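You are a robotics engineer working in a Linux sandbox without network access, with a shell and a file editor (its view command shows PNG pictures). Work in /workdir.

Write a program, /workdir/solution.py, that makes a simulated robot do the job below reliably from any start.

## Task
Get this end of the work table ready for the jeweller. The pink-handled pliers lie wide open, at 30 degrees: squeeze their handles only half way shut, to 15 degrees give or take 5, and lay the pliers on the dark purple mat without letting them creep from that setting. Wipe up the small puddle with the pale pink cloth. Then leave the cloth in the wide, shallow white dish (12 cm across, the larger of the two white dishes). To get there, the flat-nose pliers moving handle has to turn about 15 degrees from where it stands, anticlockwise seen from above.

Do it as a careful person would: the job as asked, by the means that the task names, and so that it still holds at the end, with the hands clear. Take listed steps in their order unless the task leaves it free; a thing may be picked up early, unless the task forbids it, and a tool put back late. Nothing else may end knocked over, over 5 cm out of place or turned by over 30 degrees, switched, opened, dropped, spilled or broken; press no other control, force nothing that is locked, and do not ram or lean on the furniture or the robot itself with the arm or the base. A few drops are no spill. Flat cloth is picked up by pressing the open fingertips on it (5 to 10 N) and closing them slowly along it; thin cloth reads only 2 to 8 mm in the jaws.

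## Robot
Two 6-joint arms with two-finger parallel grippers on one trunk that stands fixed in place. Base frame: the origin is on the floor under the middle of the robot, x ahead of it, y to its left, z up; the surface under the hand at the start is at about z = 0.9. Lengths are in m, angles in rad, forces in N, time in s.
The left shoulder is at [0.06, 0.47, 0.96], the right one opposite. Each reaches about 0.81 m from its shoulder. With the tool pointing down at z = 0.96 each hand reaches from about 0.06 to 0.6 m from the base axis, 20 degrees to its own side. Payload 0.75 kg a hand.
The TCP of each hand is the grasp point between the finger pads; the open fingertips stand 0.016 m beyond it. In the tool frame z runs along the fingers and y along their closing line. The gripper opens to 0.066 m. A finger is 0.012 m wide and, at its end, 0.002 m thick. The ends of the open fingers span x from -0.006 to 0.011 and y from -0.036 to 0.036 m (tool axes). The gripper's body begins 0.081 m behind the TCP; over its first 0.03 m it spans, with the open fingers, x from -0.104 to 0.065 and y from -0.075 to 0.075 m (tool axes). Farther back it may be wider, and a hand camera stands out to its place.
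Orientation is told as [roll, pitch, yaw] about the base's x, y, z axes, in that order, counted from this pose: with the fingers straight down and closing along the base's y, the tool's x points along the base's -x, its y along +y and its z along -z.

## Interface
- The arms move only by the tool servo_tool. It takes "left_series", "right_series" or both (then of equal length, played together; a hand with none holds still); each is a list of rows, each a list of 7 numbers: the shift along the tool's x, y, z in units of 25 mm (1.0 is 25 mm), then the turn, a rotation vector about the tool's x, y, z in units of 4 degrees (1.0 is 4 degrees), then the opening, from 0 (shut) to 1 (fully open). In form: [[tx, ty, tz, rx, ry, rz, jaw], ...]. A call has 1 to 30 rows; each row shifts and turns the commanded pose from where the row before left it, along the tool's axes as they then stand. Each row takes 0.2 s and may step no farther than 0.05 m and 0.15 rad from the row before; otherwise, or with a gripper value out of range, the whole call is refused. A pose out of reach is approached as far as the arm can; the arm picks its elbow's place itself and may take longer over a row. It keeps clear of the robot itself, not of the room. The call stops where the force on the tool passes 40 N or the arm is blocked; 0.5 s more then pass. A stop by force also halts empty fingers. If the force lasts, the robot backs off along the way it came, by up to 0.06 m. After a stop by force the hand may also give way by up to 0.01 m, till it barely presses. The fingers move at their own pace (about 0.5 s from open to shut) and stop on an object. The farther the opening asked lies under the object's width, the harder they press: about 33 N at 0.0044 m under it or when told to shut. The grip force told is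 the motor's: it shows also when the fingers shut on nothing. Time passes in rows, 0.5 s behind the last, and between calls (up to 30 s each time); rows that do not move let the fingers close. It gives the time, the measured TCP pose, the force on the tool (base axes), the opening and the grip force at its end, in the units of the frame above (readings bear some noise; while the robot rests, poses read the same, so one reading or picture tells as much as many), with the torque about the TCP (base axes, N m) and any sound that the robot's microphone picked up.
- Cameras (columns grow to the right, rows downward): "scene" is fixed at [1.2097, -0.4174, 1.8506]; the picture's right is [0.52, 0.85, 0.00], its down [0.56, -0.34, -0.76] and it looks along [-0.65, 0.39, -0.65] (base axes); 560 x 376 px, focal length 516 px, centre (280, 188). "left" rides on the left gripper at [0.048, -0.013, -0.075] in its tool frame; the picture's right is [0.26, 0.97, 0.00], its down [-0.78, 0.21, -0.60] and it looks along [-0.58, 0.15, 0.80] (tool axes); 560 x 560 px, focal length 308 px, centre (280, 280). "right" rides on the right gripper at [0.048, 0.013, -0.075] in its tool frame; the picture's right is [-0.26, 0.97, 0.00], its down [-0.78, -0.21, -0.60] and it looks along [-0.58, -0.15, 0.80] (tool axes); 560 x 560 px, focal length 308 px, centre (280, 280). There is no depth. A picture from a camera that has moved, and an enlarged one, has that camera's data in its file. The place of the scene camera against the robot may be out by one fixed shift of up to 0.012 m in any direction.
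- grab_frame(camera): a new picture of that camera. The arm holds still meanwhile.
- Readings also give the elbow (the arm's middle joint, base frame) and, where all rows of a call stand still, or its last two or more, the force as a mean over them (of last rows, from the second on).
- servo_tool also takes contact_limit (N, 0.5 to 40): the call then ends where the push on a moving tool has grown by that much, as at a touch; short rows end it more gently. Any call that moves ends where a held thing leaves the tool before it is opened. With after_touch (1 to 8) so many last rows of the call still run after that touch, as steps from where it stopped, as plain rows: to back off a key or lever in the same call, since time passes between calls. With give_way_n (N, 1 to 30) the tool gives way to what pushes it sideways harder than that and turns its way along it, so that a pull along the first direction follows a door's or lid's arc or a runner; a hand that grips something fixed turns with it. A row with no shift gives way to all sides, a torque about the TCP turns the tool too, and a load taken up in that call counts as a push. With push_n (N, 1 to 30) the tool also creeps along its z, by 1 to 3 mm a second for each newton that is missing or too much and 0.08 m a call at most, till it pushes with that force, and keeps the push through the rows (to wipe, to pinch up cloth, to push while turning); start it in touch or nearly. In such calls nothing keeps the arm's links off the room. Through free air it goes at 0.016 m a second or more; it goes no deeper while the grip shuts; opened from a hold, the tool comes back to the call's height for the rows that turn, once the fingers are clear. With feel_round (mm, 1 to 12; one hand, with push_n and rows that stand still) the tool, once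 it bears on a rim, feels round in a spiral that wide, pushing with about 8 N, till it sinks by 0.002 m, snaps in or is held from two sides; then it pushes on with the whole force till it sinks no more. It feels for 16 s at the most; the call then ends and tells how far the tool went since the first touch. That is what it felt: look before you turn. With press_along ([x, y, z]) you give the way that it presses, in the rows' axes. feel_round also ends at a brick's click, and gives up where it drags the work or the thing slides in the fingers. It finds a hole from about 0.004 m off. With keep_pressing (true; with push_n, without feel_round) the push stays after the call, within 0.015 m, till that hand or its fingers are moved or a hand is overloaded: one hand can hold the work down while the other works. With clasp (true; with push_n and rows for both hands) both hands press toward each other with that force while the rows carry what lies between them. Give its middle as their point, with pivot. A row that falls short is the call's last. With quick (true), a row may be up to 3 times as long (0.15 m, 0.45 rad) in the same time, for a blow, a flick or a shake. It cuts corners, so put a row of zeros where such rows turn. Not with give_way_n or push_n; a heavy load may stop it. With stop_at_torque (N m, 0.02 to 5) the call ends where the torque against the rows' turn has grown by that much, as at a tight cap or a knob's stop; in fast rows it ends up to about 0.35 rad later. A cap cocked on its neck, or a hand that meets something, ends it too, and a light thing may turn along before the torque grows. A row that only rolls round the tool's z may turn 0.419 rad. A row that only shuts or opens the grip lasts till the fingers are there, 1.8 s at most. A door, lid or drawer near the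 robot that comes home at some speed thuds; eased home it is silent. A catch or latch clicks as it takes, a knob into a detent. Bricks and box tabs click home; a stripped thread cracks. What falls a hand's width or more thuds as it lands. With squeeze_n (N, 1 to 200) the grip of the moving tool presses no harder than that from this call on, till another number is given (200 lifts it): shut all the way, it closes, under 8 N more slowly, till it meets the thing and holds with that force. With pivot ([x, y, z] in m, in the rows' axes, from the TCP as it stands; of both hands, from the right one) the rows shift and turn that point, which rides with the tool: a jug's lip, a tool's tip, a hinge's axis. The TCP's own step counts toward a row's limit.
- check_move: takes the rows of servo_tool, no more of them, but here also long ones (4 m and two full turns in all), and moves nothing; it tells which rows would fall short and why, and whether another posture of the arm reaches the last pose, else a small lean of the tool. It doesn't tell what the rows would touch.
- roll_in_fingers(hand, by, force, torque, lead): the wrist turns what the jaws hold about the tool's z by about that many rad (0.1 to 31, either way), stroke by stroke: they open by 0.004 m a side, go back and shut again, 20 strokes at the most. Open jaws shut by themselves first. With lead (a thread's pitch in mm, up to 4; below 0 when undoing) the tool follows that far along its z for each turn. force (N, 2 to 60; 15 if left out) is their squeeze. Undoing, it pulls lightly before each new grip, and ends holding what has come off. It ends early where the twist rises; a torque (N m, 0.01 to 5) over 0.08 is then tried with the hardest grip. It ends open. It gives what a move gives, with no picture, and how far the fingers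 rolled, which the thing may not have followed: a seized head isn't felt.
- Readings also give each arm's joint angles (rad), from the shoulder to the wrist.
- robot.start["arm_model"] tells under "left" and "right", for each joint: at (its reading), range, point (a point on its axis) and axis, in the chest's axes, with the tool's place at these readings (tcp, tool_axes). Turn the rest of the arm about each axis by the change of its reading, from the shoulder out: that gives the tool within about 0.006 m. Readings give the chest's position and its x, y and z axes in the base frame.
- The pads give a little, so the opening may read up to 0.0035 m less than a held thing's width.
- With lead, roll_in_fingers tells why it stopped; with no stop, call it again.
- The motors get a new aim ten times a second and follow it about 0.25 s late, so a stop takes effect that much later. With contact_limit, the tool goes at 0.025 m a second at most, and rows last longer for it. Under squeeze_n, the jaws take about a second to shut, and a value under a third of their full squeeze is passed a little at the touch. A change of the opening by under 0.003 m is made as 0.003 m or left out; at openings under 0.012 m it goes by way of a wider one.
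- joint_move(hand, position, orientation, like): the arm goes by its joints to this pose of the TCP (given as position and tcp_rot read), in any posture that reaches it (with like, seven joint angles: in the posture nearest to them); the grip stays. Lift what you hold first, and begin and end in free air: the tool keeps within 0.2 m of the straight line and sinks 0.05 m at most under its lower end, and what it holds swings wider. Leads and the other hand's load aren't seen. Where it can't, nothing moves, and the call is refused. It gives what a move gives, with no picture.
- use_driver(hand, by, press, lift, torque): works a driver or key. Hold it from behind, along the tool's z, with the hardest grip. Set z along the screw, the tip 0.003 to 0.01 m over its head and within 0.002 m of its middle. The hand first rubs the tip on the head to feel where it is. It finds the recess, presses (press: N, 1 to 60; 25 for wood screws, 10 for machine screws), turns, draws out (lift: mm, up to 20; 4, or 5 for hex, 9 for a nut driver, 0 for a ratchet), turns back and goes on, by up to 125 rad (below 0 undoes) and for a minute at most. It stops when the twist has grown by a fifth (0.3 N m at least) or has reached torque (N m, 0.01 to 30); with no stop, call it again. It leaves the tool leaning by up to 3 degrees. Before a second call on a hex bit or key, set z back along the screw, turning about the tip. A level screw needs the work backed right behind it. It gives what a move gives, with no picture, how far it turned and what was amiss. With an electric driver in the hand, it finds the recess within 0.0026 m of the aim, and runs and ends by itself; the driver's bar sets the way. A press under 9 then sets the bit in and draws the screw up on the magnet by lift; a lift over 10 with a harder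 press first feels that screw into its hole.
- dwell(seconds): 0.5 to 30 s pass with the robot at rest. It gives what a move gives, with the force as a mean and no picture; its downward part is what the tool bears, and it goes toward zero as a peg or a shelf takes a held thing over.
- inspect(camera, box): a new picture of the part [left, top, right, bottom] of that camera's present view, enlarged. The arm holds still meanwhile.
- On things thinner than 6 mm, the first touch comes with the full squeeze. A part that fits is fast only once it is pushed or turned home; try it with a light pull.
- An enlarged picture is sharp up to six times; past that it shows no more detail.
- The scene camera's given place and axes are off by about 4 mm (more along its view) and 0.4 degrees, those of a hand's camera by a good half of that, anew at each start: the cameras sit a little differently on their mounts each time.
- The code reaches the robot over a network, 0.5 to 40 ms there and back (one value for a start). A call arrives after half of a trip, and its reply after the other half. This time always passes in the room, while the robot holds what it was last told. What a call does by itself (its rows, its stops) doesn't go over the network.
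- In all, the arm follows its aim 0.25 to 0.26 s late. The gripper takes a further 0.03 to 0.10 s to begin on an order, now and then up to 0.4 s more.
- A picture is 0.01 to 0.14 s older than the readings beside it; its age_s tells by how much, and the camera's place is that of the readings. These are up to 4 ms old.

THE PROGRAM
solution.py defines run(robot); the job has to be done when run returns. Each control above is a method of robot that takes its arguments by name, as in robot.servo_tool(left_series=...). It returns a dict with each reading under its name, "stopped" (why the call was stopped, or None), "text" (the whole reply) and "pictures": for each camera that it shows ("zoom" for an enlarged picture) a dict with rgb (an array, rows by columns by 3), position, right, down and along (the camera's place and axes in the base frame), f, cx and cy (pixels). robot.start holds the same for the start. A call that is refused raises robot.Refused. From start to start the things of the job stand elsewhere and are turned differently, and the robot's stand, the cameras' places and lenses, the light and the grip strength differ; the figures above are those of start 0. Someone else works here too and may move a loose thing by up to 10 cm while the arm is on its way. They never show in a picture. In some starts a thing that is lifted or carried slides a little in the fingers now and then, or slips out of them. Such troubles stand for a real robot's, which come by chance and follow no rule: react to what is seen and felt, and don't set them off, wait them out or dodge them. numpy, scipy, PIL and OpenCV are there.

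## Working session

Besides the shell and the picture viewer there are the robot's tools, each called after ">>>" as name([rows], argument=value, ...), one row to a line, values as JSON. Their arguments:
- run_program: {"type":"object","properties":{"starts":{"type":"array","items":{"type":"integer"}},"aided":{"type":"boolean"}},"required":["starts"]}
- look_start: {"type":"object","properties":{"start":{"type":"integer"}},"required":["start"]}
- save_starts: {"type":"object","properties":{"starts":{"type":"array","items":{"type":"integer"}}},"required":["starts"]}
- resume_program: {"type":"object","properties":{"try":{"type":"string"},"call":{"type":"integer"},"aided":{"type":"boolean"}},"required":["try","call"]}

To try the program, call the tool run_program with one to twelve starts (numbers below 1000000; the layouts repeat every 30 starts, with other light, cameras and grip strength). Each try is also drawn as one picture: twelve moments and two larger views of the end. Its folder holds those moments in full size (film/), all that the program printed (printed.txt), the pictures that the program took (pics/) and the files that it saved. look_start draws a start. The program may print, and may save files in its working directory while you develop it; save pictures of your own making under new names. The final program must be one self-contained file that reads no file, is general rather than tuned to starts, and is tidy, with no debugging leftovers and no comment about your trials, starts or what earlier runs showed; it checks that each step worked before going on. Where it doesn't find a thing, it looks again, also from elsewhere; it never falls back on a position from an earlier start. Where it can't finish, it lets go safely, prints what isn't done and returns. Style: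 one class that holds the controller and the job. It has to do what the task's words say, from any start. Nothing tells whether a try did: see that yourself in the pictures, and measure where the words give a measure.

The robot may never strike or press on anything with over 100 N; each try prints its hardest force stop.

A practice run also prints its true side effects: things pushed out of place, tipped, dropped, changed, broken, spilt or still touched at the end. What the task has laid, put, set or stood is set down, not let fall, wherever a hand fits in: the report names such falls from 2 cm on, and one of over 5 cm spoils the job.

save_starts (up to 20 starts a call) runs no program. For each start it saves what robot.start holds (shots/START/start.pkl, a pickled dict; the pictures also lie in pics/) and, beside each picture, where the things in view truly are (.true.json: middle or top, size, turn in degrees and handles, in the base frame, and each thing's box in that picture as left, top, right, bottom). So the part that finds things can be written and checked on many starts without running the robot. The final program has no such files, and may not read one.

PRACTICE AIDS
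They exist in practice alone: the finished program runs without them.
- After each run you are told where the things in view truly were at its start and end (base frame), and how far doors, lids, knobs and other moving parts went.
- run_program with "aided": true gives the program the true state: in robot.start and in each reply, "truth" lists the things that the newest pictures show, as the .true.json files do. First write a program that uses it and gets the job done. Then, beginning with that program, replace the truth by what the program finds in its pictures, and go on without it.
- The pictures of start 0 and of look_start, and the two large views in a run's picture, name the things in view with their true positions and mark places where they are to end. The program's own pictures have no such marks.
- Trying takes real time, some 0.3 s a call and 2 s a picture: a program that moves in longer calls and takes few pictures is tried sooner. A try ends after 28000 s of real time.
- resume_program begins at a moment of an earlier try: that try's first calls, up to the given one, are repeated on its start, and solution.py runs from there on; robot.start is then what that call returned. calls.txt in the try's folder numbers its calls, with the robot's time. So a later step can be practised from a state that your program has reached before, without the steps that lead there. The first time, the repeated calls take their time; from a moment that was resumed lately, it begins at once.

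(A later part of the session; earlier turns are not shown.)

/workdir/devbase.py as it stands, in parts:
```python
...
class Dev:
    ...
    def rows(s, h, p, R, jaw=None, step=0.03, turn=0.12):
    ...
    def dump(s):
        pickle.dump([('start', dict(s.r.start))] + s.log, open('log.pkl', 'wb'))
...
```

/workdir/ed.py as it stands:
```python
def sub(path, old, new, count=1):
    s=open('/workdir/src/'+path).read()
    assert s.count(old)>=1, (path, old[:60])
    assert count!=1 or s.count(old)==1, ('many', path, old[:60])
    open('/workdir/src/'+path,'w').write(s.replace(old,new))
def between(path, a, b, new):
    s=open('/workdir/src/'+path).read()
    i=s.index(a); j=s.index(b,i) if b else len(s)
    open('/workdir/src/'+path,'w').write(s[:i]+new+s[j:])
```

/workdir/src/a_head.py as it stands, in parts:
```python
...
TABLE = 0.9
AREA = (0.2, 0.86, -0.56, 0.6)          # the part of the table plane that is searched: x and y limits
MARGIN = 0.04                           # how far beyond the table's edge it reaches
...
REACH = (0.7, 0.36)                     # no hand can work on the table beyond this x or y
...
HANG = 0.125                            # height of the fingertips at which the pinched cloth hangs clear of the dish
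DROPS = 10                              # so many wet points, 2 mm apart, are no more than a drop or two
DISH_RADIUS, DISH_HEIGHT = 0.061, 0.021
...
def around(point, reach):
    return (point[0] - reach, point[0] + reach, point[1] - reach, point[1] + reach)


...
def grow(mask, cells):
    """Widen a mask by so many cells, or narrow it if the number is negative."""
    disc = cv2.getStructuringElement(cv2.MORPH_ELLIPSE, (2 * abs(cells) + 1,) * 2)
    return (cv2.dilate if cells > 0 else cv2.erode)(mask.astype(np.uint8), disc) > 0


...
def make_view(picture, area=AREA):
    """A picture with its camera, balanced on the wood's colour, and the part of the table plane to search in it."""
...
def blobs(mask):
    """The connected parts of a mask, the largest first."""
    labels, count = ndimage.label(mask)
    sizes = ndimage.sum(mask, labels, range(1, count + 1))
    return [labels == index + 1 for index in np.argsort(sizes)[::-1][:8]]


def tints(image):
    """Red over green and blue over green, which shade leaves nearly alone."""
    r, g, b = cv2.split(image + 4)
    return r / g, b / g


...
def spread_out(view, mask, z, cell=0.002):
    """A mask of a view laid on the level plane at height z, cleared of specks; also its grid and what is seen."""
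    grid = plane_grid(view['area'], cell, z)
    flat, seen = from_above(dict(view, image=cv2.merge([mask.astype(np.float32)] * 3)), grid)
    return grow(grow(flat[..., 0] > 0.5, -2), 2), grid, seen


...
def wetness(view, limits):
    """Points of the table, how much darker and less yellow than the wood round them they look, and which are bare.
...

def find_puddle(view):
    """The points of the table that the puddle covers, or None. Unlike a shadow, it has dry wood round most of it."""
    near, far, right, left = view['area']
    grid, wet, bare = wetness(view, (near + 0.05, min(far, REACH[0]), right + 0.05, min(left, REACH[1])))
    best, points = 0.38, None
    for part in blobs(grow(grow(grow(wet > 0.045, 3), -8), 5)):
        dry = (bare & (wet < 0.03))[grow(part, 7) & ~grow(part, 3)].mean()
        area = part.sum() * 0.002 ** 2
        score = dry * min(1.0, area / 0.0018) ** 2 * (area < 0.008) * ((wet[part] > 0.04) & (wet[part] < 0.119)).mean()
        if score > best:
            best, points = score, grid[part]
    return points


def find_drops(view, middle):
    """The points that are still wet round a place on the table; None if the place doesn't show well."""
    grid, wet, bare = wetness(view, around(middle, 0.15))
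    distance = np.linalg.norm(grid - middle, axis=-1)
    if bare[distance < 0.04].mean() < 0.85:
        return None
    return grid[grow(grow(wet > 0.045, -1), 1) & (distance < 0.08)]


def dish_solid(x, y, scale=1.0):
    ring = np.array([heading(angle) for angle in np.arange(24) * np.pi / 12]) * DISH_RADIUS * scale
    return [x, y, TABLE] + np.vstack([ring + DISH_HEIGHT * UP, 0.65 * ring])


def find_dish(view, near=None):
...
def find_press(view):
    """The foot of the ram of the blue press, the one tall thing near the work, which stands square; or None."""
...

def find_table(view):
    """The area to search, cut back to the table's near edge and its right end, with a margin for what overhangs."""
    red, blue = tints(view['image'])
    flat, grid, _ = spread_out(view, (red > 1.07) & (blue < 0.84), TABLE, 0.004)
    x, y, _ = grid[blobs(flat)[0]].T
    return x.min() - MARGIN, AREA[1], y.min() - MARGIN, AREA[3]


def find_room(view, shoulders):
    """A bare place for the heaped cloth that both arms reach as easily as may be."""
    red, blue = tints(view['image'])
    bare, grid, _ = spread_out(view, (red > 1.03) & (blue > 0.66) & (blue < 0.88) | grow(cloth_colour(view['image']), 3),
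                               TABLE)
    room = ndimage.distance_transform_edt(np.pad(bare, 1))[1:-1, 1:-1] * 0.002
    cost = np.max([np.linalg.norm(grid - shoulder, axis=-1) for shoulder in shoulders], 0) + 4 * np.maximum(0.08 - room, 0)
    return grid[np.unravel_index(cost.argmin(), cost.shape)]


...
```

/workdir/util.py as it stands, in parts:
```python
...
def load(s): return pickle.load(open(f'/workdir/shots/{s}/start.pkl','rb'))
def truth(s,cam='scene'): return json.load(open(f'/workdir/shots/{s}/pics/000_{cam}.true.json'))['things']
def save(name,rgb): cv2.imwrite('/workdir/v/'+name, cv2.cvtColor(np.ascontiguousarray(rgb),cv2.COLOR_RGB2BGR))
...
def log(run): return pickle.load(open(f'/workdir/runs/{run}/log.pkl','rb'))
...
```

View /workdir/v/a.png

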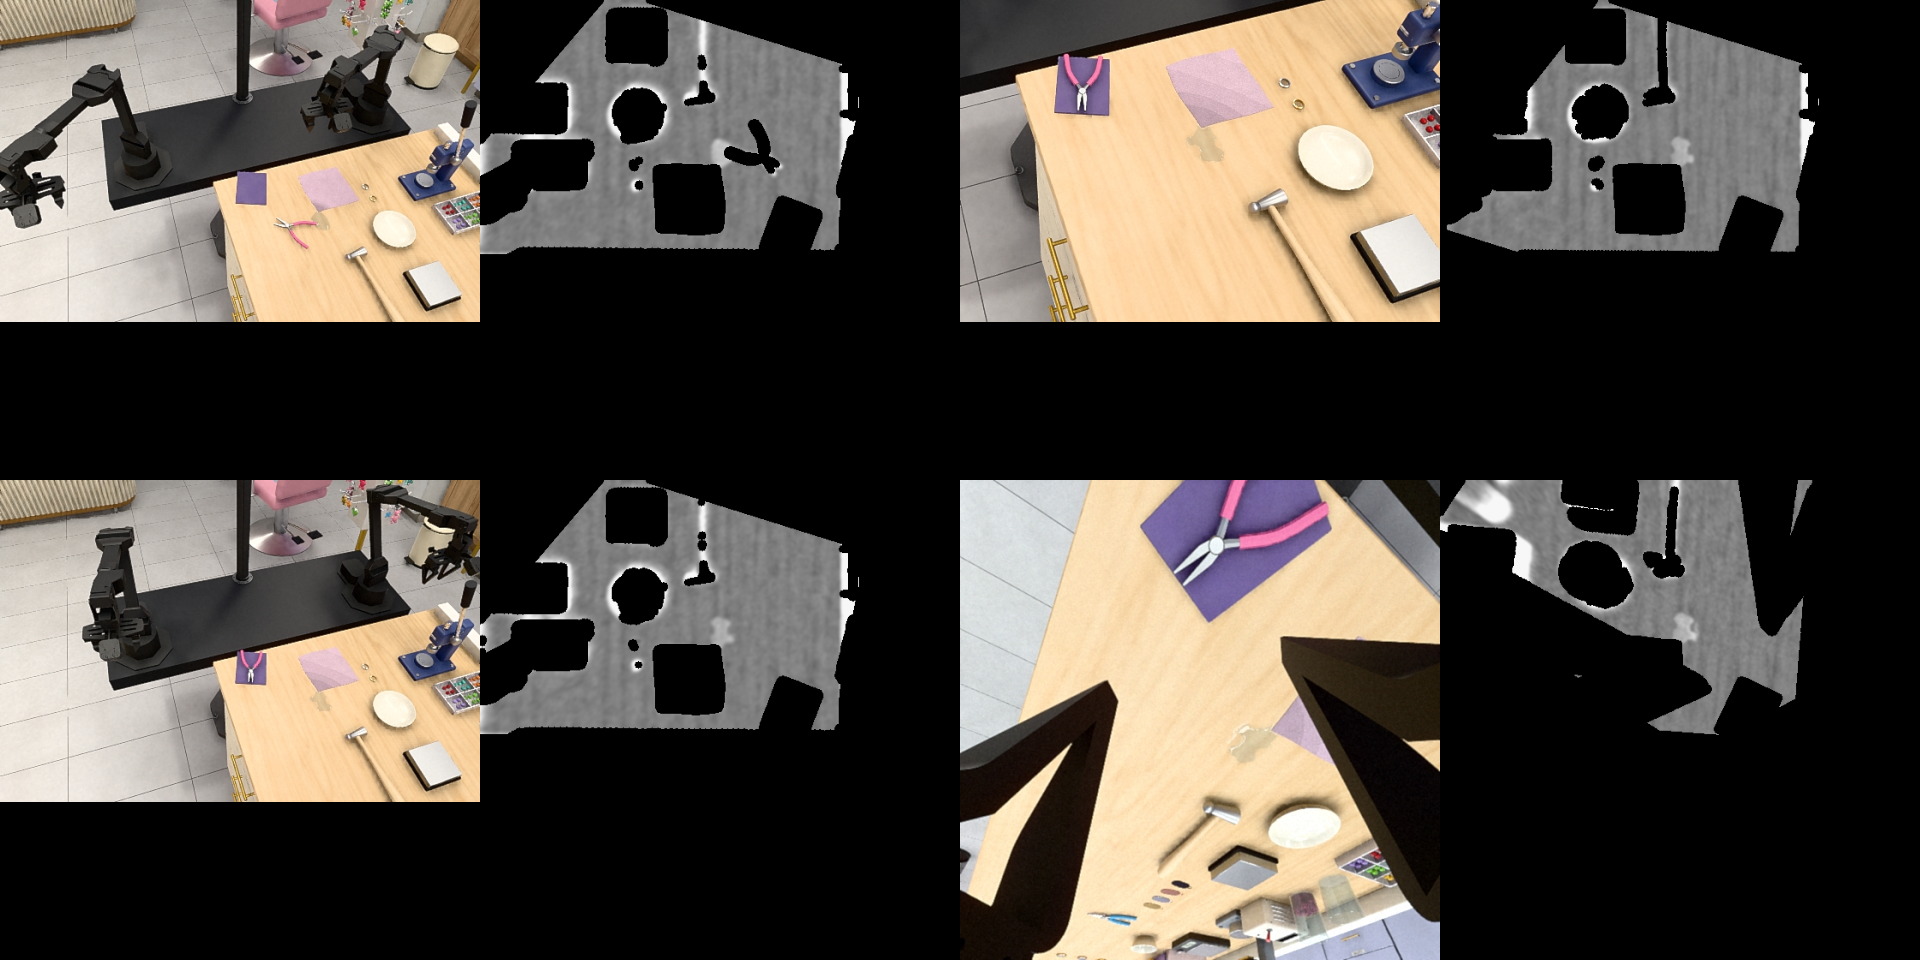

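```bash
cd /workdir && cat > t36.py <<'E'
import util, numpy as np, cv2, pickle, glob, os
exec(open('src/a_head.py').read())
print([ (o['name']) for o in util.truth(0)])
for o in util.truth(0):
    if 'pudd' in o['name'] or 'table' in o['name'] or 'spill' in o['name'] or 'bench' in o['name']: print(o)
E
python3 t36.py | cut -c1-1500; nproc; cat res.py; cat lg.sh
```

```text
['flat-nose pliers moving handle', 'flat-nose pliers', 'bead mat', 'polishing cloth', 'drip dish', 'bead mat', 'plain ring', 'plain ring', 'ring reducing press ram', 'ring reducing press lever', 'drip dish']
2
import sys,glob,re
n=sys.argv[1]
for d in sorted(glob.glob(f'/workdir/runs/{n}_start*'),key=lambda d:int(d.split('start')[-1])):
    t=open(d+'/dev.txt').read()
    lo=[a+('' if b=='True' else '!') for a,b in re.findall(r'look \w+ ([\d.]+) (\w+)',t)]
    print(d.split('/')[-1],'tend',' '.join(a+('M' if b=='True' else '') for a,b in re.findall(r'TEND \w+ ([-\d.]+) (\w+)',t)),'| land',''.join(x[0] for x in re.findall(r'landed (\w+)',t)),'aside',' '.join(re.findall(r'aside (\S+)',t)),'drawn',len(re.findall('drawn',t)),'pinch',len(re.findall('pinched',t)),'drops',re.findall(r'DROPS ([\d.]{1,4})',t),'stow',''.join(x[0] for x in re.findall(r'STOWED (\w+)',t)),'lost',len(re.findall('STOP.*left the tool',t)),'otherstops',len([s for s in re.findall('STOP.*',t) if 'left the tool' not in s]),'looks',len(lo),[x for x in lo if '!' in x],'EXC' if 'Traceback' in t else '')
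# compact log view: lg.sh RUN [from-pattern]
sed -E -e 's/np.float64\(([-0-9.e]*)\)/\1/g' -e 's/array\((\[[^]]*\])\)/\1/g' -e 's/ F \[[^]]*\]//' -e 's/  */ /g' -e 's/\[ /[/g' -e 's/^\[[0-9]*s /[/' runs/$1/dev.txt | awk -v p="${2:-.}" '$0~p{f=1} f' | grep -v "touch:\|close_in\|sink\|squeezed\|glide"
```

```bash
cd /workdir && cat > t36.py <<'E'
import util, numpy as np, cv2, pickle, glob, os, re
exec(open('src/a_head.py').read())
data=[]
def cl(things): return np.array([o for o in things if o['name']=='polishing cloth'][0].get('centre') or [o for o in things if o['name']=='polishing cloth'][0].get('top'))
for s in range(110):
    p=util.load(s)['pictures']['scene']
    data.append((f's{s}',p,cl(util.truth(s))+[0.112,-0.076,0],s))
for d in sorted(glob.glob('runs/02[0489]_*')):
    t=open(d+'/dev.txt').read(); m=re.search(r'CKPT dry_table call (\d+)',t)
    if not m: continue
    L=pickle.load(open(d+'/log.pkl','rb')); s=int(d.split('start')[1]); c=cl(util.truth(s))+[0.112,-0.076,0]
    n=0
    for i in range(int(m.group(1)),len(L)):
        if L[i][1].get('camera')=='scene':
            data.append((f'{d[5:]}#{i}',list(L[i][2]['pictures'].values())[-1],c,s)); n+=1
            if n==2: break
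pickle.dump(data,open('pud.pkl','wb')); print(len(data))
E
python3 t36.py
cat > t37.py <<'E'
import util, numpy as np, cv2, pickle
exec(open('src/a_head.py').read())
data=pickle.load(open('pud.pkl','rb')); rows=[]
for name,p,c,s in data:
    v=make_view(p); g,w,b=wetness(v,around(c,0.15)); d=np.linalg.norm((g-c)[...,:2],axis=-1)
    if b[d<0.03].mean()<0.6: continue
    core=np.percentile(w[(d<0.03)&b],80); inner=grow(b,-8)&(d>0.06)
    rows.append((core,np.std(w[inner]),np.percentile(w[inner],99.5),name,p['rgb'].reshape(-1,3)[...,1].mean(),find_puddle(v) is not None))
rows.sort()
for r in rows[:14]+rows[len(rows)//2:len(rows)//2+2]+rows[-4:]: print('%.3f noise %.3f top %.3f %s %.0f %s'%r)
print(len(rows),'max noise',sorted([round(r[1],3) for r in rows])[-10:],sorted([round(r[2],3) for r in rows])[-30:])
E
python3 t37.py
```

```text
176
0.046 noise 0.007 top 0.015 029_start24#106 131 False
0.047 noise 0.006 top 0.013 029_start24#105 150 False
0.047 noise 0.009 top 0.061 029_start21#187 155 False
0.050 noise 0.006 top 0.012 029_start21#186 172 False
0.052 noise 0.011 top 0.076 s32 143 True
0.057 noise 0.008 top 0.031 s65 124 True
0.057 noise 0.007 top 0.021 s24 123 True
0.061 noise 0.006 top 0.016 s76 147 True
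0.062 noise 0.005 top 0.013 020_start0#132 140 True
0.063 noise 0.005 top 0.011 s102 119 True
0.064 noise 0.006 top 0.014 028_start4#144 148 True
0.064 noise 0.006 top 0.013 028_start4#143 159 True
0.064 noise 0.006 top 0.016 028_start16#128 166 True
0.064 noise 0.006 top 0.016 028_start16#129 139 True
0.090 noise 0.013 top 0.106 028_start6#108 180 True
0.090 noise 0.014 top 0.100 s47 146 True
0.118 noise 0.005 top 0.024 s7 122 True
0.118 noise 0.006 top 0.018 s105 133 True
0.119 noise 0.013 top 0.106 s79 123 False
0.119 noise 0.006 top 0.022 s41 123 True
174 max noise [np.float32(0.014), np.float32(0.015), np.float32(0.016), np.float32(0.016), np.float32(0.016), np.float32(0.016), np.float32(0.017), np.float32(0.019), np.float32(0.02), np.float32(0.02)] [np.float32(0.076), np.float32(0.077), np.float32(0.078), np.float32(0.079), np.float32(0.082), np.float32(0.085), np.float32(0.086), np.float32(0.086), np.float32(0.09), np.float32(0.093), np.float32(0.094), np.float32(0.096), np.float32(0.1), np.float32(0.1), np.float32(0.1), np.float32(0.102), np.float32(0.103), np.float32(0.106), np.float32(0.106), np.float32(0.106), np.float32(0.107), np.float32(0.108), np.float32(0.111), np.float32(0.113), np.float32(0.114), np.float32(0.116), np.float32(0.116), np.float32(0.12), np.float32(0.12), np.float32(0.12)]
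```

```bash
cd /workdir && cat > t38.py <<'E'
import util, numpy as np, cv2, pickle
exec(open('src/a_head.py').read())
data=pickle.load(open('pud.pkl','rb')); rows=[]
for name,p,c,s in data[:110]:
    view=make_view(p)
    red, blue = tints(view['image'])
    flat, grid, _ = spread_out(view, (red > 1.07) & (blue < 0.84), TABLE, 0.004)
    top=blobs(flat)[0]
    x, y, _ = grid[top].T
    Y=c[1]+0.076
    e=[y[(x>x.min()+a)&(x<x.min()+a+0.04)].min()-Y for a in (0,0.04,0.08,0.12,0.16,0.24,0.32,0.4)]
    rows.append([s,x.min(),c[0]-0.112,Y,y.min()-Y]+e)
r=np.array(rows); np.set_printoptions(precision=3,suppress=True,linewidth=200)
print(r[:32]); print(np.percentile(r,[0,5,50,95,100],axis=0))
E
python3 t38.py
```

```text
Traceback (most recent call last):
  File "/workdir/t38.py", line 11, in <module>
    e=[y[(x>x.min()+a)&(x<x.min()+a+0.04)].min()-Y for a in (0,0.04,0.08,0.12,0.16,0.24,0.32,0.4)]
       ~~~~~~~~~~~~~~~~~~~~~~~~~~~~~~~~~~~~~~~^^
ValueError: zero-size array to reduction operation minimum which has no identity
```

```bash
cd /workdir && sed -i 's/\.min()-Y for a/.min(initial=9)-Y for a/' t38.py && python3 t38.py
```

```text
[[ 0.     0.232  0.388  0.106 -0.362 -0.234 -0.23  -0.25  -0.35  -0.354 -0.354 -0.354 -0.354]
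 [ 1.     0.296  0.438  0.006 -0.358 -0.354 -0.354 -0.358 -0.358 -0.358 -0.358 -0.35  -0.282]
 [ 2.     0.26   0.388  0.106 -0.378 -0.202 -0.358 -0.358 -0.358 -0.358 -0.358 -0.378 -0.358]
 [ 3.     0.244  0.388  0.007 -0.355 -0.243 -0.247 -0.251 -0.351 -0.351 -0.351 -0.355 -0.355]
 [ 4.     0.24   0.388 -0.044 -0.36  -0.348 -0.36  -0.36  -0.36  -0.36  -0.36  -0.36  -0.36 ]
 [ 5.     0.26   0.388  0.007 -0.347 -0.343 -0.343 -0.343 -0.343 -0.343 -0.347 -0.303 -0.135]
 [ 6.     0.264  0.388  0.006 -0.354 -0.238 -0.238 -0.35  -0.354 -0.354 -0.354 -0.35  -0.35 ]
 [ 7.     0.248  0.388 -0.043 -0.329 -0.213 -0.189 -0.329 -0.329 -0.329 -0.329 -0.329 -0.325]
 [ 8.     0.252  0.388  0.006 -0.354 -0.35  -0.354 -0.354 -0.354 -0.354 -0.354 -0.35  -0.35 ]
 [ 9.     0.296  0.438  0.006 -0.39  -0.258 -0.262 -0.266 -0.39  -0.39  -0.39  -0.39  -0.358]
 [10.     0.24   0.388  0.007 -0.359 -0.355 -0.355 -0.359 -0.359 -0.359 -0.359 -0.359 -0.323]
 [11.     0.24   0.388  0.106 -0.354 -0.35  -0.35  -0.354 -0.354 -0.354 -0.354 -0.278 -0.166]
 [12.     0.2    0.388  0.006 -0.374 -0.374 -0.374 -0.374 -0.374 -0.37  -0.326 -0.31  -0.314]
 [13.     0.264  0.388  0.057 -0.357 -0.349 -0.349 -0.357 -0.357 -0.357 -0.357 -0.357 -0.017]
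 [14.     0.256  0.388  0.006 -0.358 -0.226 -0.218 -0.286 -0.358 -0.358 -0.298 -0.234 -0.17 ]
 [15.     0.24   0.388  0.106 -0.378 -0.354 -0.354 -0.362 -0.362 -0.362 -0.362 -0.362 -0.362]
 [16.     0.3    0.438 -0.043 -0.361 -0.361 -0.361 -0.361 -0.361 -0.361 -0.361 -0.361 -0.293]
 [17.     0.26   0.388  0.106 -0.362 -0.354 -0.362 -0.362 -0.362 -0.362 -0.362 -0.362 -0.362]
 [18.     0.308  0.438  0.056 -0.364 -0.356 -0.36  -0.24  -0.236 -0.364 -0.364 -0.364 -0.364]
 [19.     0.26   0.388  0.107 -0.351 -0.343 -0.351 -0.351 -0.351 -0.351 -0.351 -0.351 -0.351]
 [20.     0.256  0.388  0.007 -0.335 -0.335 -0.335 -0.335 -0.331 -0.331 -0.331 -0.327 -0.323]
 [21.     0.26   0.388  0.106 -0.39  -0.354 -0.354 -0.358 -0.358 -0.358 -0.358 -0.39  -0.366]
 [22.     0.256  0.388  0.107 -0.355 -0.267 -0.227 -0.235 -0.351 -0.351 -0.351 -0.355 -0.355]
 [23.     0.264  0.388  0.006 -0.366 -0.206 -0.366 -0.366 -0.366 -0.362 -0.302 -0.238 -0.178]
 [24.     0.248  0.388 -0.044 -0.356 -0.352 -0.352 -0.26  -0.356 -0.356 -0.356 -0.336 -0.112]
 [25.     0.244  0.388  0.056 -0.368 -0.352 -0.356 -0.364 -0.364 -0.364 -0.364 -0.368 -0.368]
 [26.     0.26   0.388  0.057 -0.357 -0.349 -0.349 -0.349 -0.357 -0.357 -0.357 -0.357 -0.357]
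 [27.     0.26   0.388  0.006 -0.358 -0.35  -0.354 -0.354 -0.354 -0.354 -0.354 -0.262 -0.154]
 [28.     0.268  0.388  0.007 -0.355 -0.347 -0.355 -0.355 -0.355 -0.355 -0.355 -0.355 -0.355]
 [29.     0.24   0.388 -0.043 -0.353 -0.353 -0.353 -0.353 -0.353 -0.353 -0.353 -0.245 -0.041]
 [30.     0.264  0.388  0.106 -0.378 -0.246 -0.242 -0.366 -0.37  -0.37  -0.37  -0.37  -0.378]
 [31.     0.304  0.438  0.006 -0.366 -0.358 -0.366 -0.366 -0.366 -0.366 -0.366 -0.366 -0.366]]
[[  0.      0.2     0.388  -0.044  -0.418  -0.406  -0.418  -0.382  -0.39   -0.39   -0.39   -0.39   -0.382]
 [  5.45    0.24    0.388  -0.044  -0.379  -0.362  -0.368  -0.372  -0.374  -0.372  -0.375  -0.375  -0.374]
 [ 54.5     0.256   0.388   0.007  -0.357  -0.347  -0.351  -0.354  -0.354  -0.354  -0.354  -0.351  -0.35 ]
 [103.55    0.3     0.438   0.107  -0.343  -0.206  -0.224  -0.239  -0.331  -0.331  -0.298  -0.224  -0.112]
 [109.      0.316   0.438   0.107  -0.329  -0.186  -0.189  -0.23   -0.221  -0.32   -0.271  -0.192   9.043]]
```

```bash
cd /workdir && cat > e1.py <<'E'
from ed import *
between('a_head.py','def find_puddle(view):','def dish_solid','''def find_puddle(view):
    """The points of the table that the puddle covers, or None. Unlike a shadow, it has dry wood round most of it."""
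    near, far, right, left = view['area']
    grid, wet, bare = wetness(view, (near + MARGIN + 0.015, min(far, REACH[0]), right + MARGIN + 0.015, min(left, REACH[1])))
    best, points = 0.4, None
    for level in (WET, 1.7 * WET):
        for part in blobs(grow(grow(grow(wet > level, 3), -8), 5)):
            around_it = np.pad(grow(np.pad(part, 7), 7) & ~grow(np.pad(part, 7), 3), 0)
            dry = np.pad(bare & (wet < 0.7 * level), 7)[around_it].mean()
            area = part.sum() * 0.002 ** 2
            even = (wet[part] > 0.9 * level).mean() * (1 - 0.5 * (wet[part] > 0.119).mean())
            score = dry * even * min(1.0, area / 0.0016) ** 2 * (area < 0.008)
            DBG.append((round(float(score),2), grid[part].mean(0)[:2].round(3), level))
            if score > best:
                best, points = score, grid[part]
    return points


def find_drops(view, middle):
    """The points that are still wet round a place on the table; None if the place doesn't show well."""
    grid, wet, bare = wetness(view, around(middle, 0.15))
    distance = np.linalg.norm(grid - middle, axis=-1)
    if bare[distance < 0.04].mean() < 0.85:
        return None
    return grid[grow(grow(wet > 1.2 * WET, -1), 1) & (distance < 0.08)]


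''')
sub('a_head.py',"DROPS = 10 ","DBG = []\nWET = 0.028                             # the least wetness, as measured below, of a wet place\nDROPS = 10 ")
between('a_head.py','def find_table(view):','def find_room','''def find_table(view):
    """The area to search, cut back to the table's near edge and its right end, with a margin for what overhangs.
    Things on the table hide parts of that end, and parts of the wooden side below it seem to lie beyond it."""
    red, blue = tints(view['image'])
    flat, grid, _ = spread_out(view, (red > 1.07) & (blue < 0.84), TABLE, 0.004)
    top = blobs(flat)[0]
    rows = np.nonzero(top.any(1))[0][:90]
    end = np.percentile(grid[rows, top[rows].argmax(1), 1], 30)
    return grid[rows[0], 0, 0] - MARGIN, AREA[1], end - MARGIN, AREA[3]


''')
E
python3 e1.py
cat > t37.py <<'E'
import util, numpy as np, cv2, pickle
exec(open('src/a_head.py').read())
data=pickle.load(open('pud.pkl','rb')); rows=[]; areas={}
for name,p,c,s in data:
    if s not in areas: areas[s]=find_table(make_view(p))
    v=make_view(p,areas[s]); DBG.clear(); pd=find_puddle(v)
    good=max([a for a,b,_ in DBG if np.linalg.norm(b-c[:2])<0.03],default=0); bad=max([(a,tuple(b)) for a,b,_ in DBG if np.linalg.norm(b-c[:2])>=0.03],default=(0,0))
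    rows.append((name,good,bad,areas[s][2]+MARGIN-c[1]-0.076))
print('worst good',[(r[0],r[1]) for r in sorted(rows,key=lambda r:r[1])[:40]])
print('worst good runs',[(r[0],r[1]) for r in sorted(rows[110:],key=lambda r:r[1])[:10]])
print('worst bad',[(r[0],r[1],r[2][0],np.round(r[2][1],2).tolist()) for r in sorted(rows,key=lambda r:-r[2][0])[:10]])
print(np.percentile([r[3] for r in rows[:110]],[0,2,5,50,95,98,100]).round(3))
E
python3 t37.py
```

```text
worst good [('s79', 0), ('s1', 0.51), ('s30', 0.52), ('s0', 0.55), ('s7', 0.57), ('s33', 0.59), ('s97', 0.61), ('s90', 0.62), ('s96', 0.62), ('s37', 0.63), ('s60', 0.63), ('s66', 0.63), ('s108', 0.63), ('s27', 0.64), ('s6', 0.65), ('s36', 0.65), ('s51', 0.65), ('s61', 0.65), ('s67', 0.65), ('s91', 0.65), ('s21', 0.66), ('s57', 0.66), ('s81', 0.66), ('s13', 0.67), ('s31', 0.67), ('s43', 0.67), ('s87', 0.67), ('s105', 0.67), ('s63', 0.68), ('s72', 0.68), ('s26', 0.7), ('s46', 0.7), ('s73', 0.7), ('s93', 0.7), ('s14', 0.71), ('s20', 0.72), ('s89', 0.72), ('s3', 0.73), ('s15', 0.73), ('s44', 0.73)]
worst good runs [('029_start20#118', 0.84), ('029_start20#119', 0.85), ('020_start2#105', 0.86), ('029_start21#186', 0.86), ('029_start23#109', 0.86), ('029_start24#106', 0.86), ('029_start26#104', 0.86), ('029_start26#105', 0.86), ('020_start0#131', 0.87), ('020_start12#90', 0.87)]
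worst bad [('s85', 0.87, 0.56, [0.64, 0.0]), ('s79', 0, 0.51, [0.5, 0.06]), ('s82', 0.75, 0.49, [0.69, 0.23]), ('s25', 0.86, 0.48, [0.41, 0.19]), ('s72', 0.68, 0.47, [0.43, 0.12]), ('s76', 0.75, 0.47, [0.6, 0.17]), ('s10', 0.75, 0.45, [0.59, 0.13]), ('s2', 0.81, 0.44, [0.52, -0.13]), ('s101', 0.79, 0.44, [0.42, 0.24]), ('s30', 0.52, 0.43, [0.66, 0.07])]
[-0.39  -0.381 -0.372 -0.355 -0.333 -0.313 -0.293]
```

```bash
cd /workdir && cat > e2.py <<'E'
from ed import *
between('a_head.py','def find_puddle(view):','def find_drops','''def find_puddle(view):
    """The points of the table that the puddle covers, or None. Unlike a shadow, it has dry wood round most of it.
    The table's right end is left out, as the shaded wooden side below it looks wet."""
    near, far, right, left = view['area']
    grid, wet, bare = wetness(view, (near + 0.05, min(far, REACH[0]), right + 0.14, min(left, REACH[1])))
    best, points = 0.6, None
    for level in (WET, 1.7 * WET):
        dry = np.pad(bare & (wet < 0.7 * level), 7)
        for part in blobs(grow(grow(grow(wet > level, 3), -8), 5)):
            border = grow(np.pad(part, 7), 7) & ~grow(np.pad(part, 7), 3)
            area = part.sum() * 0.002 ** 2
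            even = (wet[part] > 0.9 * level).mean() * (1 - 0.5 * (wet[part] > 0.119).mean())
            score = dry[border].mean() * even * min(1.0, area / 0.0016) ** 2 * (area < 0.008)
            DBG.append((round(float(score),2), grid[part].mean(0)[:2].round(3), level))
            if score > best:
                best, points = score, grid[part]
    return points


''')
between('a_head.py','def find_table(view):','def find_room','''def find_table(view):
    """The area to search, cut back to the table's near edge and its right end, with a margin for what overhangs."""
    red, blue = tints(view['image'])
    flat, grid, _ = spread_out(view, (red > 1.07) & (blue < 0.84), TABLE, 0.004)
    x, y, _ = grid[blobs(flat)[0]].T
    return x.min() - MARGIN, AREA[1], y.min() - MARGIN, AREA[3]


''')
E
python3 e2.py; python3 t37.py
cat > t39.py <<'E'
# false puddles in hand views; drops pictures
import util, numpy as np, cv2, pickle, glob, re
exec(open('src/a_head.py').read())
def cl(things): o=[o for o in things if o['name']=='polishing cloth'][0]; return np.array(o.get('centre') or o.get('top'))
bad=[];good=[]
for d in sorted(glob.glob('runs/02[89]_*')):
    L=pickle.load(open(d+'/log.pkl','rb')); s=int(d.split('start')[1]); c=cl(util.truth(s))+[0.112,-0.076,0]
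    area=find_table(make_view(L[0][2]['pictures']['scene'])); t=open(d+'/dev.txt').read()
    for i,(m,k,r) in enumerate(L):
        if m=='grab_frame' and k['camera']!='scene':
            p=r['pictures'][k['camera']]
            if p['position'][2]<1.06: continue
            DBG.clear(); find_puddle(make_view(p,area))
            bad.append((max([a for a,b,_ in DBG if np.linalg.norm(b-c[:2])>=0.07],default=0),d[5:],i)); good.append(max([a for a,b,_ in DBG if np.linalg.norm(b-c[:2])<0.07],default=0))
    out=[]
    for m in re.finditer(r'#(\d+)\] DROPS ([\d.]+)',t):
        i=int(m.group(1))-1; p=list(L[i][2]['pictures'].values())[-1]; w=find_drops(make_view(p,area),c)
        out.append((m.group(2)[:4],None if w is None else len(w)*0.04))
    print(d[5:],out)
print(len(bad),sorted(bad)[::-1][:10]); print(np.sort(good)[::-1][::8])
E
python3 t39.py
```

```text
worst good [('s79', 0), ('s1', 0.52), ('s0', 0.54), ('s30', 0.54), ('s7', 0.56), ('s33', 0.58), ('s67', 0.61), ('s60', 0.62), ('s97', 0.62), ('s6', 0.63), ('s37', 0.63), ('s90', 0.63), ('s91', 0.63), ('s96', 0.63), ('s108', 0.63), ('s27', 0.64), ('s61', 0.64), ('s66', 0.64), ('s81', 0.65), ('s13', 0.66), ('s21', 0.66), ('s36', 0.66), ('s43', 0.66), ('s51', 0.66), ('s57', 0.66), ('s87', 0.66), ('s31', 0.67), ('s72', 0.67), ('s105', 0.67), ('s46', 0.69), ('s63', 0.69), ('s73', 0.69), ('s93', 0.7), ('s103', 0.71), ('s26', 0.72), ('s44', 0.72), ('s3', 0.73), ('s14', 0.73), ('s15', 0.73), ('s16', 0.73)]
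worst good runs [('029_start20#118', 0.84), ('029_start20#119', 0.85), ('020_start12#90', 0.86), ('020_start2#105', 0.86), ('024_start13#112', 0.86), ('029_start21#187', 0.86), ('029_start24#105', 0.86), ('020_start0#131', 0.87), ('020_start0#132', 0.87), ('020_start12#91', 0.87)]
worst bad [('s79', 0, 0.51, [0.5, 0.06]), ('s25', 0.88, 0.49, [0.42, 0.19]), ('s82', 0.77, 0.47, [0.69, 0.23]), ('s72', 0.67, 0.46, [0.43, 0.12]), ('s85', 0.87, 0.46, [0.64, -0.0]), ('s10', 0.75, 0.45, [0.59, 0.13]), ('s101', 0.78, 0.44, [0.42, 0.24]), ('s30', 0.54, 0.43, [0.66, 0.07]), ('024_start10#114', 0.87, 0.43, [0.58, 0.13]), ('s29', 0.75, 0.4, [0.59, 0.24])]
[-0.418 -0.389 -0.379 -0.357 -0.343 -0.336 -0.329]
028_start16 [('0.0', 0.0)]
028_start17 [('0.0', 0.0)]
028_start18 [('0.0', 0.0)]
028_start19 [('0.0', 0.0)]
028_start22 [('0.0', 0.0)]
028_start31 [('0.0', 0.0)]
028_start4 [('0.0', 0.0)]
028_start6 [('0.0', 0.0)]
029_start20 [('0.0', 0.0)]
029_start21 [('52.2', 21.56)]
029_start23 [('0.0', 0.0)]
029_start24 [('0.0', 0.0)]
029_start25 [('0.0', 0.0)]
029_start26 [('0.0', 0.0)]
029_start27 [('0.0', 0.0)]
029_start28 [('0.0', 0.0)]
029_start29 [('0.0', 0.0)]
105 [(0.75, '028_start6', 153), (0.36, '029_start23', 229), (0.35, '029_start23', 143), (0.34, '029_start23', 207), (0.34, '029_start23', 186), (0.34, '029_start23', 165), (0.34, '028_start6', 119), (0.33, '029_start27', 120), (0.32, '029_start23', 116), (0.32, '029_start20', 125)]
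[0.97 0.86 0.69 0.58 0.5  0.13 0.   0.   0.   0.   0.   0.   0.   0.  ]
```

```bash
cd /workdir && cat > e3.py <<'E'
from ed import *
sub('a_head.py',"            DBG.append((round(float(score),2), grid[part].mean(0)[:2].round(3), level))\n","")
sub('a_head.py',"DBG = []\n","")
E
python3 e3.py; sh lg.sh 029_start23 "CKPT dry" | cut -c1-200 | head -70; grep -h "wipe costs\|\] puddle\|press" runs/02[489]_*/dev.txt | sed -E -e 's/np.float64\(([-0-9.e]{1,5})[0-9]*\)/\1/g' -e 's/^\[[^]]*\]//' | paste - - - | cut -c1-220
```

```text
[#108] CKPT dry_table call 107
[#108] travel right [0, 1] 0.04 0.04
[#113] puddle [506.9 -76.1 900. ] 24.080000000000002 dish [621.3 149.4 904. ] room [350. 0. 900.]
[#113] wipe costs {'left': inf, 'right': 0.33874974726209256}
[#114] cloth ([396.3, -0.4, 900. ], 1.0, 0) TRUE [0.388, 0.006, 0.901] None
[#115] travel right [0, 1] 0.04 0.04
[#118] look right 0.89 True error [-1.3 -1.7 2.8] [8.6 -5.4 -0.1]
[#118] cloth ([396.5, -0.3, 900. ], 0.91, 0) TRUE [0.388, 0.006, 0.901] None
[#118] travel right [0, 1] 0.04 0.04
[#120] overlap 0.99 TRUE [0.388, 0.006, 0.901] None
[#120] hover p [393.1 -5.8 935.8] swing [15.8 -11.1] yaw 54.3 w 65.6 g 0.0 TRUE piv [0.319, -0.279, 0.909] open 16.7 yaw -46.0 tilt 0
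[#124] pinched p [394.8 -2.5 918.8] swing [17.1 -12.3] yaw 54.4 w 2.0 g 33.2 TRUE piv [0.319, -0.279, 0.909] open 16.7 yaw -46.0 tilt 0
[#125] lifted p [393.9 -2. 1033.6] swing [15.4 -11. ] yaw 54.7 w 2.0 g 33.2 TRUE piv [0.319, -0.279, 0.909] open 16.7 yaw -46.0 tilt 0
[#125] travel right [0, 1] 0.04 0.04
[#128] wipe start p [439.2 -38.1 920.5] swing [9.1 -10.7] yaw 42.0 w 2.0 g 33.0 TRUE piv [0.319, -0.279, 0.909] open 16.7 yaw -46.0 tilt 0
[#131] wipe end p [491.7 -65.9 919.1] swing [10.1 -12.5] yaw 41.3 w 2.0 g 33.1 TRUE piv [0.319, -0.279, 0.909] open 16.7 yaw -46.0 tilt 0
[#132] travel right [0, 1] 0.04 0.04
[#135] lowered p [348.3 -3.4 960.4] swing [14.3 -10. ] yaw 57.5 w 2.0 g 33.4 TRUE piv [0.319, -0.279, 0.909] open 16.7 yaw -46.0 tilt 0
[#138] travel right [0, 1] 0.04 0.04
[#140] DROPS 0.0 
[#140] CKPT stow_cloth call 139
[#141] cloth ([351.4, -12.3, 900. ], 0.87, 47) TRUE [0.342, 0.007, 0.916] None
[#142] travel right [0, 1] 0.04 0.04
[#145] look right 0.86 True error [-1. -1.6 2.7] [9.9 -6.1 -0.1]
[#145] cloth ([343.5, -6.5, 900. ], 1.0, 45) TRUE [0.342, 0.007, 0.916] None
[#145] travel right [0, 1] 0.04 0.04
[#148] overlap 0.84 TRUE [0.342, 0.007, 0.916] None
[#148] hover p [342.6 -7.6 995.1] swing [10.6 -7.1] yaw 58.3 w 66.0 g 0.0 TRUE piv [0.319, -0.279, 0.909] open 16.7 yaw -46.0 tilt 0
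[#153] pinched p [346. -0.9 918.8] swing [11.8 -7.4] yaw 58.8 w 6.6 g 22.1 TRUE piv [0.319, -0.279, 0.909] open 16.7 yaw -46.0 tilt 0
[#154] lifted p [344.3 -2.7 1037.1] swing [10.2 -6.5] yaw 59.1 w 6.4 g 21.8 TRUE piv [0.319, -0.279, 0.909] open 16.7 yaw -46.0 tilt 0
[#154] travel right [0, 1] 0.04 0.04
[#158] lowered p [349.3 -4. 961.7] swing [14.4 -8.6] yaw 58.2 w 6.4 g 21.3 TRUE piv [0.319, -0.279, 0.909] open 16.7 yaw -46.0 tilt 0
[#161] travel right [0, 1] 0.04 0.04
[#163] cloth ([358.1, -7.2, 900. ], 0.85, 43) TRUE [0.344, 0.012, 0.909] None
[#164] travel right [0, 1] 0.04 0.04
[#167] look right 0.87 True error [-1. -1.6 2.7] [9.7 -6.1 -0.1]
[#167] cloth ([347.6, -1.4, 900. ], 1.0, 44) TRUE [0.344, 0.012, 0.909] None
[#167] travel right [0, 1] 0.04 0.04
[#170] overlap 0.79 TRUE [0.344, 0.012, 0.909] None
[#170] hover p [346.1 -4. 989.3] swing [10.7 -6.7] yaw 58.5 w 66.0 g 0.0 TRUE piv [0.319, -0.279, 0.909] open 16.7 yaw -46.0 tilt 0
[#175] pinched p [353.3 2. 918.1] swing [12.2 -7.8] yaw 58.6 w 6.6 g 20.4 TRUE piv [0.319, -0.279, 0.909] open 16.7 yaw -46.0 tilt 0
[#176] lifted p [349. 3.2 1032.1] swing [10.8 -6.5] yaw 58.7 w 6.4 g 20.1 TRUE piv [0.319, -0.279, 0.909] open 16.7 yaw -46.0 tilt 0
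[#176] travel right [0, 1] 0.04 0.04
[#179] lowered p [346.1 -3.9 959.8] swing [13.6 -8.2] yaw 58.2 w 6.4 g 19.8 TRUE piv [0.319, -0.279, 0.909] open 16.7 yaw -46.0 tilt 0
[#182] travel right [0, 1] 0.04 0.04
[#184] cloth ([353.7, -8.9, 900. ], 0.9, 45) TRUE [0.339, 0.01, 0.91] None
[#185] travel right [0, 1] 0.04 0.04
[#188] look right 0.86 True error [-1.1 -1.7 2.7] [9.2 -6. -0.1]
[#188] cloth ([342.2, -3.3, 900. ], 1.0, 46) TRUE [0.339, 0.01, 0.91] None
[#188] travel right [0, 1] 0.04 0.04
[#191] overlap 0.75 TRUE [0.339, 0.01, 0.91] None
[#191] hover p [340.8 -6.3 990.5] swing [10.7 -6.4] yaw 58.9 w 66.0 g 0.0 TRUE piv [0.319, -0.279, 0.909] open 16.7 yaw -46.0 tilt 0
[#196] pinched p [344.3 -0.8 917.2] swing [11.2 -7.2] yaw 58.9 w 6.2 g 24.2 TRUE piv [0.319, -0.279, 0.909] open 16.7 yaw -46.0 tilt 0
[#197] lifted p [342.4 -1.7 1035. ] swing [9.9 -6.3] yaw 59.2 w 6.4 g 25.3 TRUE piv [0.319, -0.279, 0.909] open 16.7 yaw -46.0 tilt 0
[#197] travel right [0, 1] 0.04 0.04
[#200] lowered p [346.4 -3.4 945.9] swing [13.1 -7.6] yaw 58.6 w 6.4 g 24.5 TRUE piv [0.319, -0.279, 0.909] open 16.7 yaw -46.0 tilt 0
[#203] travel right [0, 1] 0.04 0.04
[#205] cloth ([352.4, -8.3, 900. ], 0.85, 44) TRUE [0.339, 0.011, 0.91] None
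[#206] travel right [0, 1] 0.04 0.04
[#209] look right 0.86 True error [-1.1 -1.7 2.7] [9.3 -5.9 -0.2]
[#209] cloth ([340.8, -4.6, 900. ], 1.0, 46) TRUE [0.339, 0.011, 0.91] None
[#209] travel right [0, 1] 0.04 0.04
[#212] overlap 0.71 TRUE [0.339, 0.011, 0.91] None
[#212] hover p [339.3 -7.6 990.1] swing [10.2 -6.4] yaw 58.8 w 66.0 g 0.1 TRUE piv [0.319, -0.279, 0.909] open 16.7 yaw -46.0 tilt 0
[#217] pinched p [345.2 -4.4 917.2] swing [11. -7.2] yaw 58.8 w 6.2 g 24.2 TRUE piv [0.319, -0.279, 0.909] open 16.7 yaw -46.0 tilt 0
[#218] lifted p [341.2 -2.4 1041.1] swing [10.3 -6.3] yaw 59.1 w 6.2 g 24.5 TRUE piv [0.319, -0.279, 0.909] open 16.7 yaw -46.0 tilt 0
[#218] travel right [0, 1] 0.04 0.04
[#221] lowered p [345.2 -2.8 946.6] swing [13.1 -7.1] yaw 58.2 w 6.2 g 24.8 TRUE piv [0.319, -0.279, 0.909] open 16.7 yaw -46.0 tilt 0
[#224] travel right [0, 1] 0.04 0.04
[#226] cloth ([353.1, -0.2, 900. ], 0.89, 44) TRUE [0.34, 0.017, 0.911] None
 press [455.1 314.9 900. ]	 puddle [481.7 -65.4 900. ] 21.32 dish [584.2 189.2 904. ] room [324.   0. 900.]	 wipe costs {'left': 0.709, 'right': 0.317}
 press [477.  354.4 900. ]	 puddle [498.7 -24.8 900. ] 31.84 dish [591.6 151.3 904. ] room [346.   0. 900.]	 wipe costs {'left': 0.615, 'right': 0.562}
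 press [471.6 305.9 900. ]	 puddle [497.8 -69.2 900. ] 24.28 dish [583.7 118.5 904. ] room [342.   0. 900.]	 wipe costs {'left': 0.780, 'right': 0.289}
 press [465.2 411.2 900. ]	 puddle [493.4  26.7 900. ] 24.76 dish [624.1 262.  904. ] room [340.   8. 900.]	 wipe costs {'left': 0.418, 'right': 0.650}
 press [456.9 251.3 900. ]	 puddle [ 479.3 -130.1  900. ] 15.92 dish [552.  117.3 904. ] room [326.   0. 900.]	 wipe costs {'left': inf, 'right': 0.157}
 press [474.3 326.7 900. ]	 puddle [503.6 -58.2 900. ] 30.080000000000002 dish [618.9 134.8 904. ] room [342.   0. 900.]	 wipe costs {'left': 0.759, 'right': 0.349}
 press [472.  305.9 900. ]	 puddle [495.7 -77.5 900. ] 34.4 dish [623.8 135.5 904. ] room [344.   0. 900.]	 wipe costs {'left': 0.810, 'right': 0.267}
 press [463.7 271.4 900. ]	 puddle [ 490.  -107.6  900. ] 34.68 dish [551.5 117.  904. ] room [388.   0. 900.]	 wipe costs {'left': inf, 'right': 0.185}
 press [462.2 307.4 900. ]	 puddle [492.9 -70.4 900. ] 21.44 dish [569.  213.5 904. ] room [334.   0. 900.]	 wipe costs {'left': 0.771, 'right': 0.342}
 press [527.4 280.2 900. ]	 puddle [551.9 -87.6 900. ] 18.96 dish [645.5 140.4 904. ] room [384.   0. 900.]	 wipe costs {'left': inf, 'right': 0.438}
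 press [518.  254.8 900. ]	 puddle [ 540.6 -126.5  900. ] 18.96 dish [613.5 112.7 904. ] room [382.   0. 900.]	 wipe costs {'left': inf, 'right': 0.383}
 press [473.  404.4 900. ]	 puddle [500.   19.5 900. ] 19.76 dish [616.7 229.8 904. ] room [344.   0. 900.]	 wipe costs {'left': 0.488, 'right': 0.731}
 press [513.4 356.4 900. ]	 puddle [539.2 -26.8 900. ] 23.68 dish [660.9 217.4 904. ] room [386.   0. 900.]	 wipe costs {'left': 0.781, 'right': 0.673}
 press [471.2 398.7 900. ]	 puddle [495.7  26.5 900. ] 25.92 dish [629.1 202.9 904. ] room [344.   0. 900.]	 wipe costs {'left': 0.445, 'right': 0.694}
 press [465.9 405.9 900. ]	 puddle [500.7  28.  900. ] 25.84 dish [602.1 257.4 904. ] room [332.   0. 900.]	 wipe costs {'left': 0.425, 'right': 0.700}
 press [511.4 300.7 900. ]	 puddle [542.8 -81.9 900. ] 25.84 dish [604.6 138.2 904. ] room [386.   0. 900.]	 wipe costs {'left': inf, 'right': 0.524}
 press [458.5 251.6 900. ]	 puddle [ 479.5 -129.7  900. ] 17.36 dish [552.  117.3 904. ] room [326.   0. 900.]	 wipe costs {'left': inf, 'right': 0.188}
 press [472.  306.2 900. ]	 puddle [496.5 -76.5 900. ] 33.36 dish [621.3 134.5 904. ] room [344.   0. 900.]	 wipe costs {'left': 0.834, 'right': 0.279}
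 press [472.6 294.2 900. ]	 puddle [498.8 -68.4 900. ] 23.84 dish [597.1 124.  904. ] room [334.   0. 900.]	 wipe costs {'left': 0.805, 'right': 0.349}
 press [474.8 407.3 900. ]	 puddle [ 631.3 -262.   900. ] 35.2 dish [591.8 221.  904. ] room [346.   0. 900.]	 wipe costs {'left': inf, 'right': 0.385}
 wipe costs {'left': inf, 'right': 0.432}	 press [205.2 225.3 900. ]	 puddle [506.9 -76.1 900. ] 24.080000000000002 dish [621.3 149.4 904. ] room [350.   0. 900.]
 wipe costs {'left': inf, 'right': 0.338}	 press [473.6 264.3 900. ]	 puddle [ 496.4 -119.5  900. ] 23.44 dish [602.4  81.3 904. ] room [326.   0. 900.]
 wipe costs {'left': inf, 'right': 0.197}	 press [464.4 367.3 900. ]	 puddle [497.5 -15.5 900. ] 27.080000000000002 dish [608.1 220.8 904. ] room [326.   0. 900.]
 wipe costs {'left': 0.595, 'right': 0.488}	 press [470. 358. 900.]	 puddle [494.8 -23.  900. ] 25.52 dish [595.5 181.  904. ] room [340.   0. 900.]
 wipe costs {'left': 0.619, 'right': 0.488}	 press [478.8 291.6 900. ]	 puddle [499.3 -72.2 900. ] 23.92 dish [587.3 138.4 904. ] room [346.   0. 900.]
 wipe costs {'left': 0.825, 'right': 0.370}	 press [481.3 308.8 900. ]	 puddle [503.1 -71.3 900. ] 24.52 dish [620.2 168.8 904. ] room [348.   0. 900.]
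 wipe costs {'left': 0.835, 'right': 0.317}	 press [453.6 267.4 900. ]	 puddle [ 478.3 -116.8  900. ] 23.28 dish [545.9  85.4 904. ] room [318.   0. 900.]
 wipe costs {'left': inf, 'right': 0.209}		
```

```bash
cd /workdir && head -12 runs/029_start23/dev.txt | cut -c1-200; cat > t40.py <<'E'
import util, numpy as np, cv2, pickle
exec(open('src/a_head.py').read())
L=util.log('029_start23'); ims=[]
for i,(m,k,r) in enumerate(L[:22]):
    if m in('grab_frame','inspect','start'):
        p=r['pictures']['scene'] if m=='start' else list(r['pictures'].values())[-1]
        print(i,m,k, find_press(make_view(p,find_table(make_view(L[0][2]['pictures']['scene']))))); ims.append(cv2.resize(p['rgb'],(560,int(560*p['rgb'].shape[0]/p['rgb'].shape[1]))))
util.save('a.png',util.grid(ims[:6],3))
print([o for o in util.truth(23) if 'press' in o['name']])
E
python3 t40.py | cut -c1-600
```

```text
[2s #2] travel left [0, 1] 0.04 0.04
[7s #5] travel right [0, 1] 0.04 0.04
[10s #9] press [205.2 225.3 900. ]
[10s #9] CKPT tend_pliers call 8
[10s #11] TEND False 16.0 False
[12s #12] travel right [0, 1] 0.04 0.04
[16s #15] look right 0.77 True error [-2.3 -1.3  3.1] [ 8.8 -3.6 -1.8]
[16s #15]    pliers (array([ 508.9, -194.3,  905. ,   75.1,   29.4]), np.float64(1.006), 0.95, np.float64(1.0)) TRUE [0.5, -0.188, 0.905] open 30.0 yaw -90.0 tilt 0
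[18s #16] close_in p [ 513.1 -175.2  954. ] swing [ 0.  -0.2] yaw -104.6 F [-21.2, -13.3, -5.0] w 66.0 g 0.0 TRUE piv [0.5, -0.188, 0.905] open 30.0 yaw -90.0 tilt 0
[18s #17]    pliers (array([ 508.2, -194. ,  905. ,   74.7,   29.4]), np.float64(1.003), 0.95, np.float64(0.98)) TRUE [0.5, -0.188, 0.905] open 30.0 yaw -90.0 tilt 0
[21s #19] close_in p [ 512.1 -176.2  933.6] swing [-0.1  0.3] yaw -105.3 F [7.4, 4.9, 3.9] w 66.0 g 0.1 TRUE piv [0.5, -0.188, 0.905] open 30.0 yaw -90.0 tilt 0
[21s #20]    pliers (array([ 507.8, -193.2,  905. ,   74.6,   29.4]), np.float64(1.005), 0.95, np.float64(0.95)) TRUE [0.5, -0.188, 0.905] open 30.0 yaw -90.0 tilt 0
0 start {} [0.47998949 0.30188441 0.9       ]
7 grab_frame {'camera': 'scene'} [0.20521049 0.22530639 0.9       ]
8 inspect {'camera': 'scene', 'box': [114, 118, 505, 376]} None
9 grab_frame {'camera': 'scene'} [0.19909294 0.23817731 0.9       ]
10 grab_frame {'camera': 'scene'} [0.20052984 0.23429461 0.9       ]
13 grab_frame {'camera': 'right'} None
14 inspect {'camera': 'scene', 'box': [90, 186, 456, 376]} None
16 grab_frame {'camera': 'right'} None
19 grab_frame {'camera': 'right'} None
[{'name': 'ring reducing press ram', 'centre': [0.47, 0.31, 1.037], 'moves': 'slides', 'axis': [0.0, 0.0, -1.0], 'now': -0.0, 'shut_open': [0.0, 0.046], 'box': [400, 67, 424, 129]}, {'name': 'ring reducing press lever', 'centre': [0.5, 0.284, 1.203], 'handles': [[0.5, 0.262, 1.264]], 'moves': 'turns', 'axis': [1.0, 0.0, 0.0], 'pivot': [0.5, 0.335, 1.062], 'now': -0.0, 'shut_open': [0.0, 65.0], 'box': [427, 0, 450, 102]}]
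```

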